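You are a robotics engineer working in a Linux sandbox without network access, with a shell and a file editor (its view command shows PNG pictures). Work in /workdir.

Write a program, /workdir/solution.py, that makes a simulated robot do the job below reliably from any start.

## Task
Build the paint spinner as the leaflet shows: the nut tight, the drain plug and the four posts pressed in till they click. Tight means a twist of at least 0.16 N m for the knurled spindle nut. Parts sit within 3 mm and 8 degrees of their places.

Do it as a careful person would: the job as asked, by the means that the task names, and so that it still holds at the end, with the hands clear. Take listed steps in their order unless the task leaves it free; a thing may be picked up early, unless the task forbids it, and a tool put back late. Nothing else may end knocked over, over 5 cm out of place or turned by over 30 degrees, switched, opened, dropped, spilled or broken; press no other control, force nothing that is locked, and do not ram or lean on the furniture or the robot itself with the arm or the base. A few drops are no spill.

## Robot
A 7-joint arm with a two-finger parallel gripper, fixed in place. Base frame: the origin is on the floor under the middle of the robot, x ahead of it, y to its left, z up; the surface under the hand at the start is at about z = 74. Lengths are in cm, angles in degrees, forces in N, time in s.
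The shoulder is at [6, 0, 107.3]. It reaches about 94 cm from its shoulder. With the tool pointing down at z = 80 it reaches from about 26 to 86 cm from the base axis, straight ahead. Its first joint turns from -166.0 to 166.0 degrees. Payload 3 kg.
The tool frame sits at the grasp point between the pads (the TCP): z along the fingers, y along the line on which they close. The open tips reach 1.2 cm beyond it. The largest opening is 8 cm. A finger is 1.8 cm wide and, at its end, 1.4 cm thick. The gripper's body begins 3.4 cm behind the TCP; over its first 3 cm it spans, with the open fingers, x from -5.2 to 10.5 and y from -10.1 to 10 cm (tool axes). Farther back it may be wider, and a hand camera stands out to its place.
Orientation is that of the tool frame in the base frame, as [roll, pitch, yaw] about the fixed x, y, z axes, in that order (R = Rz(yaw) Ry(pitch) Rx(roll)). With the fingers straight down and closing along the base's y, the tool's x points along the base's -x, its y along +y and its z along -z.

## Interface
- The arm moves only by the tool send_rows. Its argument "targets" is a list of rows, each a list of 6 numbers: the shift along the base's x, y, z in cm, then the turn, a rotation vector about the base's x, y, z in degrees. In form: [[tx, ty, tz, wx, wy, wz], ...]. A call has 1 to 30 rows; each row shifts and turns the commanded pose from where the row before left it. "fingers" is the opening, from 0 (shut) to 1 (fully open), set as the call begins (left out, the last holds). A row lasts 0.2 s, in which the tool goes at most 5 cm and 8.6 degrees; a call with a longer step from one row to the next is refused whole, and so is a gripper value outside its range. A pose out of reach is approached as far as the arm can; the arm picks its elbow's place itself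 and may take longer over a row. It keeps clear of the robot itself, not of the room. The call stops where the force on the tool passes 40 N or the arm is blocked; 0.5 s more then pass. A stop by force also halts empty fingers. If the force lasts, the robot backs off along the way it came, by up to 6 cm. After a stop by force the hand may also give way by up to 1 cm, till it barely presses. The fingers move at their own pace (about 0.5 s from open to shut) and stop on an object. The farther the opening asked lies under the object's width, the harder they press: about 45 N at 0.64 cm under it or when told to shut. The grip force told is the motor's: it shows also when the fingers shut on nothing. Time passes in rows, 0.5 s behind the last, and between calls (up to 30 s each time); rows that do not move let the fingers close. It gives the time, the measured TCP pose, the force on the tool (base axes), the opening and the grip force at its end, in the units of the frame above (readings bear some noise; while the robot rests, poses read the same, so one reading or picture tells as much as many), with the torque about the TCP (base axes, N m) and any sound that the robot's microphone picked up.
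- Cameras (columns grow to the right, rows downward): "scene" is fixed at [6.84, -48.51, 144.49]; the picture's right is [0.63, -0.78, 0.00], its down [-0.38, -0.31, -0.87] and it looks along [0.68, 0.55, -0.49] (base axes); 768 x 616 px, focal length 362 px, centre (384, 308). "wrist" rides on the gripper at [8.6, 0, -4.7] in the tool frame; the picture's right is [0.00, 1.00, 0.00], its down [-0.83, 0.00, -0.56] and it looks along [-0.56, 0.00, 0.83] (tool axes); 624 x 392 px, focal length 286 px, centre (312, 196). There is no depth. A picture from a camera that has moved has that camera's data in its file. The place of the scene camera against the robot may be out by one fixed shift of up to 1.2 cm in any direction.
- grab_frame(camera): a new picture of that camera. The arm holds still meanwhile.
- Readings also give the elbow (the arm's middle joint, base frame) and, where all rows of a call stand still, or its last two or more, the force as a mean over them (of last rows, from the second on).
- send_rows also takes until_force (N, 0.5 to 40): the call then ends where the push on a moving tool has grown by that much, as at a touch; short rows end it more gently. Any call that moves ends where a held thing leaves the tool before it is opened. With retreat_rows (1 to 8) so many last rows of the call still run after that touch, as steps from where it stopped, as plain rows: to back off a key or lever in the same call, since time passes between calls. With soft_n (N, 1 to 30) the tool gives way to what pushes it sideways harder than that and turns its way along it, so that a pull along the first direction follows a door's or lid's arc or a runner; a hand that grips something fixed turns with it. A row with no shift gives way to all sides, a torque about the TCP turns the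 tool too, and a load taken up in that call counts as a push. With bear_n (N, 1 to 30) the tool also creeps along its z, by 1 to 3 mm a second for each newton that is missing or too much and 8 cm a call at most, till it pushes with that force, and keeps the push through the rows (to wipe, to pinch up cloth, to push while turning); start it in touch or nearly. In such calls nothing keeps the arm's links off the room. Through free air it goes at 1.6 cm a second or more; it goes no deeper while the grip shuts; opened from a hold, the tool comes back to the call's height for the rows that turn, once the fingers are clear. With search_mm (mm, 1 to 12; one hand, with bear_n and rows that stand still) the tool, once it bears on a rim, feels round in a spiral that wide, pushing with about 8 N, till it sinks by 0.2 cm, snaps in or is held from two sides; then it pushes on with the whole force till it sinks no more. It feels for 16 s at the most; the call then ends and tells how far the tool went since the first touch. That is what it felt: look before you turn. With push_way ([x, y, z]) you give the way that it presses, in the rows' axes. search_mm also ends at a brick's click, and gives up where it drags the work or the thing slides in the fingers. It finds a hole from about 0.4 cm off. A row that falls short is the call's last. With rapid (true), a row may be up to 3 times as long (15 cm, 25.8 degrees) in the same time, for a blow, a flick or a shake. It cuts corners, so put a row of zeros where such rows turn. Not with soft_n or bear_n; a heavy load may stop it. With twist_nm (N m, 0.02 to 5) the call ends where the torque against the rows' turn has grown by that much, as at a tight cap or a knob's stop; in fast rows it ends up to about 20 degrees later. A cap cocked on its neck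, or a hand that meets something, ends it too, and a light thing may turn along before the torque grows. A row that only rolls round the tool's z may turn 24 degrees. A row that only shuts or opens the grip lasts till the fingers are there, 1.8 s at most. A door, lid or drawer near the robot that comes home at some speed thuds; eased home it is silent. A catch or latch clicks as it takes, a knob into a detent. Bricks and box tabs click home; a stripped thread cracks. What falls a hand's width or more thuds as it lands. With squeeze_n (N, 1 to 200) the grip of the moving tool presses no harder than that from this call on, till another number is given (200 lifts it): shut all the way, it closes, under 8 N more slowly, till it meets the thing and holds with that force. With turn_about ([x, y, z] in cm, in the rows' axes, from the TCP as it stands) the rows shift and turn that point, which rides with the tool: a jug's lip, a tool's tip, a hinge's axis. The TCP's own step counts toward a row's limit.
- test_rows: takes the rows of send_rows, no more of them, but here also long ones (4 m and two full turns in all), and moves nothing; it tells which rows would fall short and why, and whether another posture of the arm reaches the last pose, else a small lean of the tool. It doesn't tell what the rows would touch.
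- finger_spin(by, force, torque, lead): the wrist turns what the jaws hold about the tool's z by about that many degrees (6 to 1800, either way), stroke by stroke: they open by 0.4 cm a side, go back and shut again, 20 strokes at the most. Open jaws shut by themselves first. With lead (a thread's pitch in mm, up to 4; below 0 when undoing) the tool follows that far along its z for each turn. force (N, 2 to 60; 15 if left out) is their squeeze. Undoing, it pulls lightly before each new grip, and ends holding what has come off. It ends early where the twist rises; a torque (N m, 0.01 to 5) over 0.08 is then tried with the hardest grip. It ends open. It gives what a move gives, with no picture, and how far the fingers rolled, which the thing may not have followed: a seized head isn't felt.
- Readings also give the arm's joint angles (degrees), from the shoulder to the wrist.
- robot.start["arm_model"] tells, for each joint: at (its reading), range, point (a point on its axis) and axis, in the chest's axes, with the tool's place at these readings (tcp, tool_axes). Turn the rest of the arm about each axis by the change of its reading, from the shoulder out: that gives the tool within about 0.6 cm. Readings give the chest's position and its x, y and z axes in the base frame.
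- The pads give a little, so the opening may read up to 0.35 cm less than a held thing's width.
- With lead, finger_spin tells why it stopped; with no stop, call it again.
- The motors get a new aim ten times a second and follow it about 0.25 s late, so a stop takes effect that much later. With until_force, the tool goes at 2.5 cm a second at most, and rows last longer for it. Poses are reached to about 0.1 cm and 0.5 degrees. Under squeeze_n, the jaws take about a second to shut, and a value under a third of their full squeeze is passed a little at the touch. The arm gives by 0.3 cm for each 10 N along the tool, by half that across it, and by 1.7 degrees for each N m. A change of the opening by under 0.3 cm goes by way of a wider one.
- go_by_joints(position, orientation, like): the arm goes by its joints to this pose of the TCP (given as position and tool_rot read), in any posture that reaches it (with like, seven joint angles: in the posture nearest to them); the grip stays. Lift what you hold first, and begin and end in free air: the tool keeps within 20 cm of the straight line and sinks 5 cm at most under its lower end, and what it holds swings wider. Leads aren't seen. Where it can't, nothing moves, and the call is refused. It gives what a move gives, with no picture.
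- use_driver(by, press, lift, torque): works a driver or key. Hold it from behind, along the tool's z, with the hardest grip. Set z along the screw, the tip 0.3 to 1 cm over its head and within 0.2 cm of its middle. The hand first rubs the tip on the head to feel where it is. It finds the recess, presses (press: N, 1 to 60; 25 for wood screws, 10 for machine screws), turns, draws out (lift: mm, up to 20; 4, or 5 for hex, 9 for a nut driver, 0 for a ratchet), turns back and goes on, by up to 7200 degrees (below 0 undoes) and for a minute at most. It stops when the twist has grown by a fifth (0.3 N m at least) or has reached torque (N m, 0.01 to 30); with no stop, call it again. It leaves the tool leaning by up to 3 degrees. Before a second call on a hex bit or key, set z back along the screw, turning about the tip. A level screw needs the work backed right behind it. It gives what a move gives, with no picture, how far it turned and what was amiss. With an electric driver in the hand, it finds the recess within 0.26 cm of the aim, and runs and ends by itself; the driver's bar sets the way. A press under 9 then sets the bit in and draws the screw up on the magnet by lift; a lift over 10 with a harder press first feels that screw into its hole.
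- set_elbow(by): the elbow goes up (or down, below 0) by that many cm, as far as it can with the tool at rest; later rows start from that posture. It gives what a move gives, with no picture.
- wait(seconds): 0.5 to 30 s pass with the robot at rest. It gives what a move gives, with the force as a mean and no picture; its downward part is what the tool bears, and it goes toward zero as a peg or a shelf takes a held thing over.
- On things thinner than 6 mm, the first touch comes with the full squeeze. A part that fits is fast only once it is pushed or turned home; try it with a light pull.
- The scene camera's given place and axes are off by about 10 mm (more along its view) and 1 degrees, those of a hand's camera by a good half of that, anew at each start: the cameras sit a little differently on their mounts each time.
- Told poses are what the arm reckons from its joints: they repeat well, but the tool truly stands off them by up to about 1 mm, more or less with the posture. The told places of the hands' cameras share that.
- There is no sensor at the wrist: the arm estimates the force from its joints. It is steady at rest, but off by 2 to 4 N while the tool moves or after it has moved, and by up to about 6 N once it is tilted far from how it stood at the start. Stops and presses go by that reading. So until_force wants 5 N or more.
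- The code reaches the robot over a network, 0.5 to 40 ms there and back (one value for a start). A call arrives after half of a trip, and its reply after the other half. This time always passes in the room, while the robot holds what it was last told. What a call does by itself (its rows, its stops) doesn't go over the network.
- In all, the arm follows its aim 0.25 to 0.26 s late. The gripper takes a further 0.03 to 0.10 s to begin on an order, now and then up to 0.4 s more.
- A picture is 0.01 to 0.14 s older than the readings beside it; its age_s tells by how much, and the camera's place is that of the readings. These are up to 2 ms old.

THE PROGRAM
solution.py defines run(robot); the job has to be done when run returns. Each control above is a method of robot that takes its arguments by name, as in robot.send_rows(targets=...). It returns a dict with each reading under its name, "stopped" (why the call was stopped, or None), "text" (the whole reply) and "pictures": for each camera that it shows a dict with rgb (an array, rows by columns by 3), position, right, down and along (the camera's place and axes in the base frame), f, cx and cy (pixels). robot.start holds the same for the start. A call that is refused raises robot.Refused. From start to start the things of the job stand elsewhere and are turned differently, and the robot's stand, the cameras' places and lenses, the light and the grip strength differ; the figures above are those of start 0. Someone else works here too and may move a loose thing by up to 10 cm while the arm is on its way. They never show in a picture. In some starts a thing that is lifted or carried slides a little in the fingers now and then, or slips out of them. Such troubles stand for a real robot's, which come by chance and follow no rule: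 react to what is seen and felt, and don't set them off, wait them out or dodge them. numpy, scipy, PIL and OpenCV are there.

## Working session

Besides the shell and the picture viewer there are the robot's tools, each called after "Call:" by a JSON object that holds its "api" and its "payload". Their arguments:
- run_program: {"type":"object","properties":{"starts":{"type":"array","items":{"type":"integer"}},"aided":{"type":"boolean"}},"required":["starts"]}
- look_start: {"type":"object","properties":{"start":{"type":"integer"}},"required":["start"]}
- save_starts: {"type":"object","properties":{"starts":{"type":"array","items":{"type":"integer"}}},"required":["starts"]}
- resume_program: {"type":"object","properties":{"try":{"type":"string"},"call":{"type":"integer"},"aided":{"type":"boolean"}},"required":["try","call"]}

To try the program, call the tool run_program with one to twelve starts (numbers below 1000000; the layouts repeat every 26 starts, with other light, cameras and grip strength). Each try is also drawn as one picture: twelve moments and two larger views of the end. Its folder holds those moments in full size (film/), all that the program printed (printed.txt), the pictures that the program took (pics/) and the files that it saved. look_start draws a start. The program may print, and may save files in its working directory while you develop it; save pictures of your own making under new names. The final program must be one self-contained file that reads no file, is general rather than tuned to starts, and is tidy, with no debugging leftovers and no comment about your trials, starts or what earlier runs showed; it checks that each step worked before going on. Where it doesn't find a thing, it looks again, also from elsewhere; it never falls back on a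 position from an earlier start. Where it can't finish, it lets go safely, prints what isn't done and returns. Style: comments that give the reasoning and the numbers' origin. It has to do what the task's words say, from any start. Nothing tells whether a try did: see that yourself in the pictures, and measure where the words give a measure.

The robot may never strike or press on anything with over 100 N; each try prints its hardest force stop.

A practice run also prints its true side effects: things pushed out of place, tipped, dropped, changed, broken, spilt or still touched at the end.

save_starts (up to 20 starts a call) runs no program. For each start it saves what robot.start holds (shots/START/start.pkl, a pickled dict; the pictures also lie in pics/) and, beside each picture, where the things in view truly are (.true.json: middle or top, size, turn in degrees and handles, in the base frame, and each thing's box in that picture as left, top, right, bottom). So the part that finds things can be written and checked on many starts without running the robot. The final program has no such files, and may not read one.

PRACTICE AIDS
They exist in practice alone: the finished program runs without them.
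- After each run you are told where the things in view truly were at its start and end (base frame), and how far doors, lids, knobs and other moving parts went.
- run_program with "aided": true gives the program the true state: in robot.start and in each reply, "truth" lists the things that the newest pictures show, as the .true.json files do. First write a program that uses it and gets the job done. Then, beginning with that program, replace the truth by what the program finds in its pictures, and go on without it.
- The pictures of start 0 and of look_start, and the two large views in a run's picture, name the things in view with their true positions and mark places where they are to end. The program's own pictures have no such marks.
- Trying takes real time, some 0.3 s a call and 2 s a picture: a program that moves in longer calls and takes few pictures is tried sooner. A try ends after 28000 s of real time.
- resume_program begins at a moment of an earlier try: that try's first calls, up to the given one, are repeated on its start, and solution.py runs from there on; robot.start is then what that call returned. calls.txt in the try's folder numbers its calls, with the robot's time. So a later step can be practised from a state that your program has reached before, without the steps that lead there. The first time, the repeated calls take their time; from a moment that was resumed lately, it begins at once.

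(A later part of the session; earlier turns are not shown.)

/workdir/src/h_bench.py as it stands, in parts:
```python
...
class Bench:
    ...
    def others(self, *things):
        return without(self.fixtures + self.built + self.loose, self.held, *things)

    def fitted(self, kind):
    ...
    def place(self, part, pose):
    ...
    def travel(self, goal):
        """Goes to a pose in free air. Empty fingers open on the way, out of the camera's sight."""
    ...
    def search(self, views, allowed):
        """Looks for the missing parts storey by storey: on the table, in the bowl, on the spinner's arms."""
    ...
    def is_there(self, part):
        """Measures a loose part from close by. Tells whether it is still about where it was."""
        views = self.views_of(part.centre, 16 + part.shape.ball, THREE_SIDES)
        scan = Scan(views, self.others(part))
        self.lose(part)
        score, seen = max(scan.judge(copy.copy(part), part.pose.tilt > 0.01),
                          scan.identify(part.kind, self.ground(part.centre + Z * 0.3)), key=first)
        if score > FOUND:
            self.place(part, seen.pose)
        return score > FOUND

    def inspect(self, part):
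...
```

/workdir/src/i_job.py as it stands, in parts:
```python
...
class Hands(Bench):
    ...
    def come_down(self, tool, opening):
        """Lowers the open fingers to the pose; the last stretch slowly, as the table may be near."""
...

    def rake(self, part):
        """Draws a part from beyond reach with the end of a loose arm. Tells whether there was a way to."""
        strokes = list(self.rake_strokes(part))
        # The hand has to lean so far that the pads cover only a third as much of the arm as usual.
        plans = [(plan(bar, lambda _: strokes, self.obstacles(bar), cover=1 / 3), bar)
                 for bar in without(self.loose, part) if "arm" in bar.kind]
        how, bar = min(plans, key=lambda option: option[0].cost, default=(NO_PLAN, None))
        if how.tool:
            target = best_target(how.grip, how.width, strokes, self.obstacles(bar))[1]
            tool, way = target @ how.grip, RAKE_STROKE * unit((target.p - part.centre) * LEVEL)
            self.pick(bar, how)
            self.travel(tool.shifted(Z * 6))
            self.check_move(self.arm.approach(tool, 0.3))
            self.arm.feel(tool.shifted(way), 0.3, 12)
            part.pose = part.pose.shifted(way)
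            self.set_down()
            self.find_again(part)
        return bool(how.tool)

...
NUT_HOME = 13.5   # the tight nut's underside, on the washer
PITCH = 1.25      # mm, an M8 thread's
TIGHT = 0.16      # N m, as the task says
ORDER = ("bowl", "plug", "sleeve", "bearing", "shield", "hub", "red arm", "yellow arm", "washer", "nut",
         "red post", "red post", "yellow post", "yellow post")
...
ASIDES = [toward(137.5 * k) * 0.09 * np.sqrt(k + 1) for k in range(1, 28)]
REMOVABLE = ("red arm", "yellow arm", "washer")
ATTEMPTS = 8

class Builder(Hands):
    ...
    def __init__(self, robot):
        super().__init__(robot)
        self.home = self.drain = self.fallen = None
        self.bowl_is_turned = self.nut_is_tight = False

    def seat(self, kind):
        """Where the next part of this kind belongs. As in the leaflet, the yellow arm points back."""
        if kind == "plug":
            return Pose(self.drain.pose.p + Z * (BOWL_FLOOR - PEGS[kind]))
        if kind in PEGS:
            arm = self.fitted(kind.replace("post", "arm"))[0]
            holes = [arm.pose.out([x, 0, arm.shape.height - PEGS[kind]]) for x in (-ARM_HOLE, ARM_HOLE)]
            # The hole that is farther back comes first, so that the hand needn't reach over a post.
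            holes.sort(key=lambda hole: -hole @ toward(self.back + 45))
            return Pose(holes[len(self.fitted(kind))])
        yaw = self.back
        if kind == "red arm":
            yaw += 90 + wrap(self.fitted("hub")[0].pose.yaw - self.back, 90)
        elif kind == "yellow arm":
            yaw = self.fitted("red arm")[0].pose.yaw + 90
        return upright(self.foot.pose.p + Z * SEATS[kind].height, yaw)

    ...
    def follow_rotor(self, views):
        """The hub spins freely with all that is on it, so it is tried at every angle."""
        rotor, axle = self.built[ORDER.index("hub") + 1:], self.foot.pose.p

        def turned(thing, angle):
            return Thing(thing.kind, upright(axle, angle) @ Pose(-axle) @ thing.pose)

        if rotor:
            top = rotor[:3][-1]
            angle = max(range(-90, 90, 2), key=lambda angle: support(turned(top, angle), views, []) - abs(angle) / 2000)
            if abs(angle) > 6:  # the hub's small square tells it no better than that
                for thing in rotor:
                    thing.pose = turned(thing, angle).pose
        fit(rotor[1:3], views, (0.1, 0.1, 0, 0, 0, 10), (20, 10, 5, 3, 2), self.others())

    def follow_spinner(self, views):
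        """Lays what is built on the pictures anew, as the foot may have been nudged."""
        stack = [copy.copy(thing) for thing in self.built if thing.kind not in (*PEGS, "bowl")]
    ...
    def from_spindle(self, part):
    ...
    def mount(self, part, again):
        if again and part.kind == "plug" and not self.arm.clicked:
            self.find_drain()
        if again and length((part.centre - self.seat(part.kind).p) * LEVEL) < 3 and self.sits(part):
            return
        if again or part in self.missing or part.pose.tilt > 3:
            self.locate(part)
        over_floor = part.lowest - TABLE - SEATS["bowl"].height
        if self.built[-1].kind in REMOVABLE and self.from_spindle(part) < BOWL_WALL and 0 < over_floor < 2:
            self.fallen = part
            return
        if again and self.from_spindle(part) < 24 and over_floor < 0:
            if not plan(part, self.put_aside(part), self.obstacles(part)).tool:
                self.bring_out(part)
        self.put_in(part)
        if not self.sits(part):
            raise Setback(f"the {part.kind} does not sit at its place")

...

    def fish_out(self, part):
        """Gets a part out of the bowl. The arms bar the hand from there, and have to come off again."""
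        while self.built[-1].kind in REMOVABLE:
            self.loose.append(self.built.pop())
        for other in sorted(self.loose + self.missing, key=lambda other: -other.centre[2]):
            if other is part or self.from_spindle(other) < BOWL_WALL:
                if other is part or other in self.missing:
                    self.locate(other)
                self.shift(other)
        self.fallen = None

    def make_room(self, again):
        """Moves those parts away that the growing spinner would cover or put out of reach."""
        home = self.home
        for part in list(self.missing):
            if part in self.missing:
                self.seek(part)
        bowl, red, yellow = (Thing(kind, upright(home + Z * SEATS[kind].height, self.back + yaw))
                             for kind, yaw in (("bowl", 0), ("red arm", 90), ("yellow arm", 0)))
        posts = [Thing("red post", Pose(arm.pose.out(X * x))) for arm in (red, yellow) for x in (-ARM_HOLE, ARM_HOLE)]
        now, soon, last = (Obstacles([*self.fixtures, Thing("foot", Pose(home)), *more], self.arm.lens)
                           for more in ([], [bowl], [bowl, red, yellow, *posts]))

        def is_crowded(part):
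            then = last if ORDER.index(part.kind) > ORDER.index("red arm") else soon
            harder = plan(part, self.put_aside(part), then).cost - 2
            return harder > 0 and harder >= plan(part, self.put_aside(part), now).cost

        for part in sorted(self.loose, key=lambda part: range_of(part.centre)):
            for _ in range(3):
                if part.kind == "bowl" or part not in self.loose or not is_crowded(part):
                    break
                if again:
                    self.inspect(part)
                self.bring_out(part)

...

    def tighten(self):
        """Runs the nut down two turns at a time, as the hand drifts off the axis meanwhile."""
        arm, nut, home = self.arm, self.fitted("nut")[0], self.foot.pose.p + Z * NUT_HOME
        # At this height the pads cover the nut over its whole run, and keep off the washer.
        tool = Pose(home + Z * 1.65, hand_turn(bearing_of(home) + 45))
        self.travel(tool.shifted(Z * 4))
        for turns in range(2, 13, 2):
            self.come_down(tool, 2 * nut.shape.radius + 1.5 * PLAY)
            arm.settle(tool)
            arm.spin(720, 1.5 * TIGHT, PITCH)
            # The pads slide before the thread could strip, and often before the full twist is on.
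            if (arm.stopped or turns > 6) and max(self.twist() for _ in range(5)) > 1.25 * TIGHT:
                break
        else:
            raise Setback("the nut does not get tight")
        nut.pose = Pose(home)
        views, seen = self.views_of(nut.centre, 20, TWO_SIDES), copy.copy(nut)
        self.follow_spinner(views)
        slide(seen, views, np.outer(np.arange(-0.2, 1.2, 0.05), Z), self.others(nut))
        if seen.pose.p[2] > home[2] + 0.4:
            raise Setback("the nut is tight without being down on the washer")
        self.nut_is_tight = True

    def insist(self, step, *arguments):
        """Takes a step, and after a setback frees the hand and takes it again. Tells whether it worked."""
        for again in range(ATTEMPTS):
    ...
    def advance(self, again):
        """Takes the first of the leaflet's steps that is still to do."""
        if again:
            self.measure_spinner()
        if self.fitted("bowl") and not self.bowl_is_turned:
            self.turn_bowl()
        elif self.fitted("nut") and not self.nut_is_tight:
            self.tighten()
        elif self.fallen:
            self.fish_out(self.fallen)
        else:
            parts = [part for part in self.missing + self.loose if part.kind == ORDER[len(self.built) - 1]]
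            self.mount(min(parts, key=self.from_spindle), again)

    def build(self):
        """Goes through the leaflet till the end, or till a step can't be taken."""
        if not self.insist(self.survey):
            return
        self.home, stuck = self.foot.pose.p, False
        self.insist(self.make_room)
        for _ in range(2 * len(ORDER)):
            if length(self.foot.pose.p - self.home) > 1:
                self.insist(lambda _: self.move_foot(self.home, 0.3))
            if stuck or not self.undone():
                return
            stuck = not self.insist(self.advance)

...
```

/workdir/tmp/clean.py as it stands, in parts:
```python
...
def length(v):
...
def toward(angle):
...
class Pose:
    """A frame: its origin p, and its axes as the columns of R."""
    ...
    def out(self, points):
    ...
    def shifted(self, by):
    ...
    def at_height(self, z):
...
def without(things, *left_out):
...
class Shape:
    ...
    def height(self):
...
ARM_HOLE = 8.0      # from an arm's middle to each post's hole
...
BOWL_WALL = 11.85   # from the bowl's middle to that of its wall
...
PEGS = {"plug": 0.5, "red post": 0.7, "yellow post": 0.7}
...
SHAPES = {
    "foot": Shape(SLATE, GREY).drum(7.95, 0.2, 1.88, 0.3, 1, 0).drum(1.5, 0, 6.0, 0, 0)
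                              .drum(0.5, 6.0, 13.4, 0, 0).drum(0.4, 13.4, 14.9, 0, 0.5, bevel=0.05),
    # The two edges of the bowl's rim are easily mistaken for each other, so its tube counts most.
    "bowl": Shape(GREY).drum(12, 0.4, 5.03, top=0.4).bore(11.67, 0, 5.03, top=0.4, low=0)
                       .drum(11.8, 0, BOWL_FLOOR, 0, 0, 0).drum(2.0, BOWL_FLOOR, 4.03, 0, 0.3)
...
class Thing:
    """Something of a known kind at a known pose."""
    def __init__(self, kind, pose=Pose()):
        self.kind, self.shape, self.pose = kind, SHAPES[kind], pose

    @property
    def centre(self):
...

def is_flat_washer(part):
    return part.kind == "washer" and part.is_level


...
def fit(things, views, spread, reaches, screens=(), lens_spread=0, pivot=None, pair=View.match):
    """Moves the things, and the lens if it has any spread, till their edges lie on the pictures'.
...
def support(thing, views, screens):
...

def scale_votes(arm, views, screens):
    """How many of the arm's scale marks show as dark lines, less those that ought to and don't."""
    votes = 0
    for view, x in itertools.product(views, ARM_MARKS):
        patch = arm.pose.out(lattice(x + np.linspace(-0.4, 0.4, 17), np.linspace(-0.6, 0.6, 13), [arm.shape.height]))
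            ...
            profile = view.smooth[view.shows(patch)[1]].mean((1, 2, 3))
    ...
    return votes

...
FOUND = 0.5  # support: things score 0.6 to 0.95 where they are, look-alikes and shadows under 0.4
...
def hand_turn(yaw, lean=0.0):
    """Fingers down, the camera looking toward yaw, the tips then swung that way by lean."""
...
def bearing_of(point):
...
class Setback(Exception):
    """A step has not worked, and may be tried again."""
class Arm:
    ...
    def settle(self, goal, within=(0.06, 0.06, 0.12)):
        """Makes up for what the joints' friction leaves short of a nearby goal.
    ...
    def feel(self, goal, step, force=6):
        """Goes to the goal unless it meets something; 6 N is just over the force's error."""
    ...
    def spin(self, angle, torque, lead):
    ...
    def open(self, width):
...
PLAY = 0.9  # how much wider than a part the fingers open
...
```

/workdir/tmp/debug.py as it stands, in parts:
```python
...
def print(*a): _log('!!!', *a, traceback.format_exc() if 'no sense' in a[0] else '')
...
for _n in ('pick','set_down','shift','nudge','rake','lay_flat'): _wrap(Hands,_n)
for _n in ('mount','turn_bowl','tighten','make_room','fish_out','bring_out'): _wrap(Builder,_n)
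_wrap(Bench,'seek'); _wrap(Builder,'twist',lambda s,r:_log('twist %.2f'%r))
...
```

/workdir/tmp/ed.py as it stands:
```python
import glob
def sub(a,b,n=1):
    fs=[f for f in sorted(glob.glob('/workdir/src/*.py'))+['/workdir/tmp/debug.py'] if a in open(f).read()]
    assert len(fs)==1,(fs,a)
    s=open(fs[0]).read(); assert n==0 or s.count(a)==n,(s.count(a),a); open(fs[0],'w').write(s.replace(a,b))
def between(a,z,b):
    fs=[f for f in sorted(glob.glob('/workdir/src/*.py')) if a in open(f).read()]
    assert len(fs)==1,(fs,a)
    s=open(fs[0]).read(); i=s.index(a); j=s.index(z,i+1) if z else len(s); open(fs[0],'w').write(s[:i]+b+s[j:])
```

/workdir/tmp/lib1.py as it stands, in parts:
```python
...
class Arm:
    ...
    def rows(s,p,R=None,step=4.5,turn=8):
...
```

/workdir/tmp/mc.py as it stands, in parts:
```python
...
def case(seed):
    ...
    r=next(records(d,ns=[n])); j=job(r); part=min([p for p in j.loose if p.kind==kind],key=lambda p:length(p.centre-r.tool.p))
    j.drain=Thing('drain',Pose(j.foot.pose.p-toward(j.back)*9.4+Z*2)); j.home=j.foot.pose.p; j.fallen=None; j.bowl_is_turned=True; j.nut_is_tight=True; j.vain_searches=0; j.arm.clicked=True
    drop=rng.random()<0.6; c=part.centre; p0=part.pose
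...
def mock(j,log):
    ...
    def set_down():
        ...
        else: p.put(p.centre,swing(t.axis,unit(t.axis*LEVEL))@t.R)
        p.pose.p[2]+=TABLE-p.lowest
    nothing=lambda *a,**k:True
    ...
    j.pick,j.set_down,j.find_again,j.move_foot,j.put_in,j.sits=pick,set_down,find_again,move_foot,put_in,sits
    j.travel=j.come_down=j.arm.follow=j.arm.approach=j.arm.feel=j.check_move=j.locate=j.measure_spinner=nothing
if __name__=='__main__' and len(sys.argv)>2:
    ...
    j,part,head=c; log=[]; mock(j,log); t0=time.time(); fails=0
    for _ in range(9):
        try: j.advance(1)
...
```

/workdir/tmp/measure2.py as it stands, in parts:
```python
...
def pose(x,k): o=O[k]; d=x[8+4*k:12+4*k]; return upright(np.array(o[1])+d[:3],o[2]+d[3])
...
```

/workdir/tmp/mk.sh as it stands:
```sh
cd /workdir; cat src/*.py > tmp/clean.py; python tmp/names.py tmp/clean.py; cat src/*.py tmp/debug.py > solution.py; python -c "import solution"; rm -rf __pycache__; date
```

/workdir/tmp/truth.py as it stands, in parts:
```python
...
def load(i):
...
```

```bash
cd /workdir && python - <<'E'
import glob,re,collections,numpy as np,pickle,os
tries=0;rows=[]
for f in sorted(glob.glob('runs/0[2-5]*_start*/out.txt')):
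    L=open(f).read().split('\n')
    if 'survey' not in L[0] or not os.path.exists(f[:-7]+'rec.pkl'): continue
    R=pickle.load(open(f[:-7]+'rec.pkl','rb'))
    if not R[-1]['built']: continue
    tries+=(len(R[-1]['built'])-1)/13; foot=R[-1]['built'][0][1]
    for i,l in enumerate(L):
        m=re.search(r'Setback: the (.*) slipped',l)
        if m and not any('DROP' in x for x in L[i-4:i]):
            p=[x for x in L[i-5:i] if 'left the tool' in x]; k=[x for x in L[:i] if ' pick ' in x and ' at [' in x][-1]
            if not p: continue
            p=np.array(re.search(r'\[(.*?)\]',p[-1])[1].split(','),float); q=np.array(re.search(r'at \[(.*?)\]',k)[1].split(),float)
            rows.append((m[1],np.hypot(*(p-foot)[:2]),np.hypot(*(p-q)[:2]),p[2]-74,np.hypot(*(q-foot)[:2])))
print(round(tries),len(rows))
print('; '.join('%s r%.0f gone%.0f h%.0f of%.0f'%r for r in sorted(rows,key=lambda r:r[1])))
E
grep -c . tmp/mc1.txt; grep 'z 2\.[3-6]' tmp/mc1.txt | grep -v post | cut -d' ' -f4- | cut -c1-190 | head -20
```

```text
134
36 044_start108 drop sleeve tilt 90 spindle 4.5 az 131 z 2.5 range 64: nudge4 sleev:10.6 >50 sleev:2.5 17s
44 048_start141 drop plug tilt 0 spindle 10.0 az 169 z 2.4 range 65: plug:1.6 2s
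45 048_start149 drop washer tilt 0 spindle 7.4 az -67 z 2.5 range 71: yello:1.1 >0 nudge13 washe:1.6 >0 redar:0.3 yello:0.2 washe:0.0 3s
57 040_start103 drop nut tilt 0 spindle 8.7 az -79 z 2.4 range 72: washe:1.1 >0 yello:1.1 >0 redar:1.1 >0 nut:1.5 >0 redar:0.3 yello:0.2 washe:0.0 nut:0.0 4s
69 040_start103 drop washer tilt 0 spindle 9.9 az -146 z 2.4 range 63: yello:1.1 >0 redar:1.1 >0 washe:2.6 >0 redar:0.3 yello:0.2 washe:0.0 2s
71 048_start150 drop bearing tilt 90 spindle 7.6 az -169 z 2.4 range 64: beari:7.7 >40 beari:0.0 6s
102 044_start111 drop sleeve tilt 90 spindle 9.7 az 42 z 2.5 range 78: sleev:10.7 >30 sleev:0.1 3s
121 /040_start99 drop washer tilt 0 spindle 5.4 az -164 z 2.5 range 62: yello:1.1 >0 redar:1.2 >0 washe:2.6 >0 redar:1.0 yello:0.2 washe:0.0 3s
128 048_start142 drop nut tilt 0 spindle 7.7 az -88 z 2.5 range 69: washe:1.1 >0 yello:1.1 >0 redar:1.1 >0 nut:1.7 >0 redar:0.3 yello:0.2 washe:0.0 nut:0.0 5s
129 044_start115 drop hub tilt 180 spindle 8.9 az -95 z 2.5 range 70: hub:22.2 >120 hub:4.1 13sTraceback (most recent call last):
  File "<stdin>", line 14, in <module>
TypeError: 'NoneType' object is not subscriptable
```

```bash
cd /workdir && cat > tmp/slips.py <<'E'
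import glob,re,collections,numpy as np,pickle,os
tries=0;rows=[]
for f in sorted(glob.glob('runs/0[2-9]*_start*/out.txt')):
    L=open(f).read().split('\n')
    if 'survey' not in L[0] or not os.path.exists(f[:-7]+'rec.pkl'): continue
    R=pickle.load(open(f[:-7]+'rec.pkl','rb'))
    if not R[-1]['built']: continue
    tries+=(len(R[-1]['built'])-1)/13; foot=R[-1]['built'][0][1]
    for i,l in enumerate(L):
        m=re.search(r'Setback: the (.*) slipped',l)
        if m and not any('DROP' in x for x in L[i-4:i]):
            p=[x for x in L[i-5:i] if 'left the tool' in x]
            if not p: continue
            p=np.array(re.search(r'\[(.*?)\]',p[-1])[1].split(','),float)
            rows.append((m[1],np.hypot(*(p-foot)[:2]),p[2]-74))
print(round(tries),len(rows))
print('; '.join('%s r%.0f h%.0f'%r for r in sorted(rows,key=lambda r:r[1])))
E
python tmp/slips.py
```

```text
Traceback (most recent call last):
  File "/workdir/tmp/slips.py", line 14, in <module>
    p=np.array(re.search(r'\[(.*?)\]',p[-1])[1].split(','),float)
               ~~~~~~~~~~~~~~~~~~~~~~~~~~~~~^^^
TypeError: 'NoneType' object is not subscriptable
```

```bash
cd /workdir && sed -i "s/if 'left the tool' in x\]/if 'left the tool' in x and '~' in x]/" tmp/slips.py && python tmp/slips.py
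```

```text
79 42
red arm r0 h15; washer r0 h17; washer r9 h16; yellow arm r14 h16; yellow arm r14 h16; shield r15 h16; red post r17 h15; plug r18 h9; sleeve r18 h3; red post r19 h10; red arm r20 h11; red post r20 h10; bearing r21 h8; red arm r23 h8; red arm r23 h5; yellow post r23 h9; red arm r23 h9; red arm r23 h5; red arm r24 h4; shield r25 h20; red post r27 h15; red post r28 h14; yellow arm r29 h8; washer r29 h8; shield r29 h8; yellow post r30 h5; yellow post r30 h9; yellow arm r31 h16; yellow post r32 h10; shield r34 h8; red post r37 h10; washer r37 h12; bowl r38 h13; nut r38 h3; hub r38 h8; washer r40 h8; shield r41 h8; yellow arm r41 h10; yellow arm r48 h8; plug r48 h7; red arm r48 h10; shield r51 h8
```

```bash
cd /workdir && pkill -f tmp/mc.py; grep -v '^ok' tmp/mc1.txt | grep -v 'post tilt 90 .* z 2\.[45]' | cut -c1-170; rm -rf tmp/src_056; cp -r src tmp/src_056; cat > tmp/e1.py <<'E'
exec(open('/workdir/tmp/ed.py').read())
sub('''        self.kind, self.shape, self.pose = kind, SHAPES[kind], pose
''','''        self.kind, self.shape, self.pose = kind, SHAPES[kind], pose
        self.riders = []  # the posts that stay in an arm while it is off the spinner again
''')
sub('''def is_flat_washer(part):''','''def sockets(arm):
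    """The poses of the posts in an arm's two holes."""
    return [arm.pose @ Pose((x, 0, arm.shape.height - PEGS["red post"])) for x in (-ARM_HOLE, ARM_HOLE)]


def is_flat_washer(part):''')
sub('''def scale_votes(arm, views, screens):''','''def follow_riders(arm, views):
    """Finds the holes in which an arm's riders are, as it may have been turned end for end."""
    free = sockets(arm)
    for post in arm.riders:
        post.pose = max(free, key=lambda pose: support(Thing(post.kind, pose), views, [arm]))
        free.remove(post.pose)


def scale_votes(arm, views, screens):''')
sub('''        return without(self.fixtures + self.built + self.loose, self.held, *things)
''','''        others = without(self.fixtures + self.built + self.loose, self.held, *things)
        return others + [post for thing in others for post in thing.riders]
''')
sub('''            self.place(part, seen.pose)
        return score > FOUND''','''            self.place(part, seen.pose)
            follow_riders(part, views)
        return score > FOUND''')
sub('''        fit(rotor[1:3], views, (0.1, 0.1, 0, 0, 0, 10), (20, 10, 5, 3, 2), self.others())
''','''        fit(rotor[1:3], views, (0.1, 0.1, 0, 0, 0, 10), (20, 10, 5, 3, 2), self.others())
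        for arm in rotor[1:3]:
            follow_riders(arm, views)
''')
sub('''            arm = self.fitted(kind.replace("post", "arm"))[0]
            holes = [arm.pose.out([x, 0, arm.shape.height - PEGS[kind]]) for x in (-ARM_HOLE, ARM_HOLE)]
            # The hole that is farther back comes first, so that the hand needn't reach over a post.
            holes.sort(key=lambda hole: -hole @ toward(self.back + 45))
            return Pose(holes[len(self.fitted(kind))])
''','''            holes = [socket.p for socket in sockets(self.arm_for(kind))
                     if all(length(socket.p - post.pose.p) > ARM_HOLE for post in self.fitted(kind))]
            # The hole that is farther back comes first, so that the hand needn't reach over a post.
            return Pose(max(holes, key=lambda hole: hole @ toward(self.back + 45)))
''')
sub('''    def seat(self, kind):''','''    def arm_for(self, kind):
        return self.fitted(kind.replace("post", "arm"))[0]

    def seat(self, kind):''')
sub('''        posts = [Thing("red post", Pose(arm.pose.out(X * x))) for arm in (red, yellow) for x in (-ARM_HOLE, ARM_HOLE)]''',
    '''        posts = [Thing("red post", socket) for socket in sockets(red) + sockets(yellow)]''')
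sub('''REMOVABLE = ("red arm", "yellow arm", "washer")
''','')
sub('self.home = self.drain = self.fallen = None','self.home = self.drain = self.stranded = None')
sub('''        if self.built[-1].kind in REMOVABLE and self.from_spindle(part) < BOWL_WALL and 0 < over_floor < 2:
            self.fallen = part
''','''        if self.fitted("red arm") and self.from_spindle(part) < BOWL_WALL and 0 < over_floor < 2:
            self.stranded = part
''')
between('    def fish_out(self, part):','        for other in sorted(self.loose + self.missing','''    def rake(self, part):
        if self.fitted("yellow arm"):
            self.stranded = part
            raise Setback(f"the {part.kind} is beyond reach")
        return super().rake(part)

    def retrieve(self, part):
        """Gets a stranded part back. The arms come off for that: they bar the bowl, and serve as rakes."""
        while self.fitted("red arm"):
            top = self.built[-1]
            if top.kind == "nut":
                self.loosen()
            (self.arm_for(top.kind).riders if top.kind in PEGS else self.loose).append(self.built.pop())
''')
sub('''        self.fallen = None
''','''        self.stranded = None
''')
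sub('''        if self.fitted("bowl") and not self.bowl_is_turned:
''','''        if self.stranded:
            self.retrieve(self.stranded)
        elif self.fitted("bowl") and not self.bowl_is_turned:
''')
sub('''        elif self.fallen:
            self.fish_out(self.fallen)
''','')
between('    def tighten(self):','            # The pads slide before','''    def spin_nut(self, angle, torque):
        """Turns the nut. The hand drifts off the axis meanwhile, so two turns at a time are enough."""
        # At this height the pads cover the nut over its whole run, and keep off the washer.
        tool = Pose(self.foot.pose.p + Z * (NUT_HOME + 1.65), hand_turn(bearing_of(self.foot.pose.p) + 45))
        if length(tool.p - self.arm.pose.p) > 1:
            self.travel(tool.shifted(Z * 4))
        self.come_down(tool, 2 * SHAPES["nut"].radius + 1.5 * PLAY)
        self.arm.settle(tool)
        self.arm.spin(angle, torque, float(np.copysign(PITCH, angle)))
        return tool

    def loosen(self):
        """Runs the nut up till it sits loose on the thread's end."""
        arm, nut, self.nut_is_tight = self.arm, self.fitted("nut")[0], False
        for _ in range(6):
            tool = self.spin_nut(-720, 5 * TIGHT)
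            if arm.opening < 2 * nut.shape.radius + 0.2:  # the fingers keep hold of what has come off
                arm.feel(arm.aim.at_height(tool.p[2]), 0.1)
                arm.open(arm.opening + PLAY)
                nut.pose = self.seat("nut")
                return
        raise Setback("the nut does not come off")

    def tighten(self):
        """Runs the nut down, and measures both its twist and its height."""
        arm, nut, home = self.arm, self.fitted("nut")[0], self.foot.pose.p + Z * NUT_HOME
        for turns in range(2, 13, 2):
            self.spin_nut(720, 1.5 * TIGHT)
''')
sub('''        self.nut_is_tight = True
''','''        self.nut_is_tight = True
        for thing in list(self.built):
            self.built, thing.riders = self.built + thing.riders, []
''')
sub('for _ in range(2 * len(ORDER)):','for _ in range(3 * len(ORDER)):')
sub("'fish_out'","'retrieve','loosen'")
E
python tmp/e1.py; sed -i 's/j.fallen=None/j.stranded=None/; s/j.locate=j.measure_spinner=nothing/j.locate=j.measure_spinner=j.loosen=nothing\n    def tighten():\n        j.nut_is_tight=True\n        for t in list(j.built):\n            for p,s in zip(t.riders,sockets(t)): p.pose=s\n            j.built,t.riders=j.built+t.riders,[]\n    def loosen(): j.nut_is_tight=False; j.built[-1].pose=j.seat("nut")\n    j.tighten,j.loosen=tighten,loosen/; s/        p.pose.p\[2\]+=TABLE-p.lowest$/        p.pose.p[2]+=TABLE-p.lowest\n        for q,s in zip(p.riders,sockets(p)): q.pose=s/; s/for _ in range(9):/for _ in range(12):/' tmp/mc.py; grep -n 'mount yellow post' runs/056_start154/out.txt; python tmp/res.py 056_start154 503 'drop("yellow post",8.5,225,17); go(9)'; OMP_NUM_THREADS=1 nohup nice python tmp/mc.py 4 10 17 31 42 46 55 56 74 98 101 114 > tmp/mc2.txt 2>&1 &
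```

```text
FAIL 55 048_start150 move red post tilt 0 spindle 26.7 az -36 z 0.0 range 90: [the fingers can't get ] [the fingers can't get ] [the fingers can't get ] 28s
FAIL 98 044_start107 move yellow post tilt 0 spindle 42.4 az -46 z 0.0 range 93: [the fingers can't get ] [the fingers can't get ] [the fingers can't get ] 38s
FAIL 135 044_start112 drop yellow arm tilt 0 spindle 3.9 az -23 z 2.4 range 76: redar:1.1 >0 [the fingers can't get ] [the fingers can't get ] [the fingers can't get ] 37
94: 476 mount yellow post 0
100: 502 mount yellow post 0
undefined: [] unused: []
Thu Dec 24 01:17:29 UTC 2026
```

```bash
cd /workdir && cat tmp/mc2.txt | tail -50; ps aux | grep python | head
```

```text
agent    12665  0.0  0.0   4320  2680 ?        S    01:17   0:00 grep python
```

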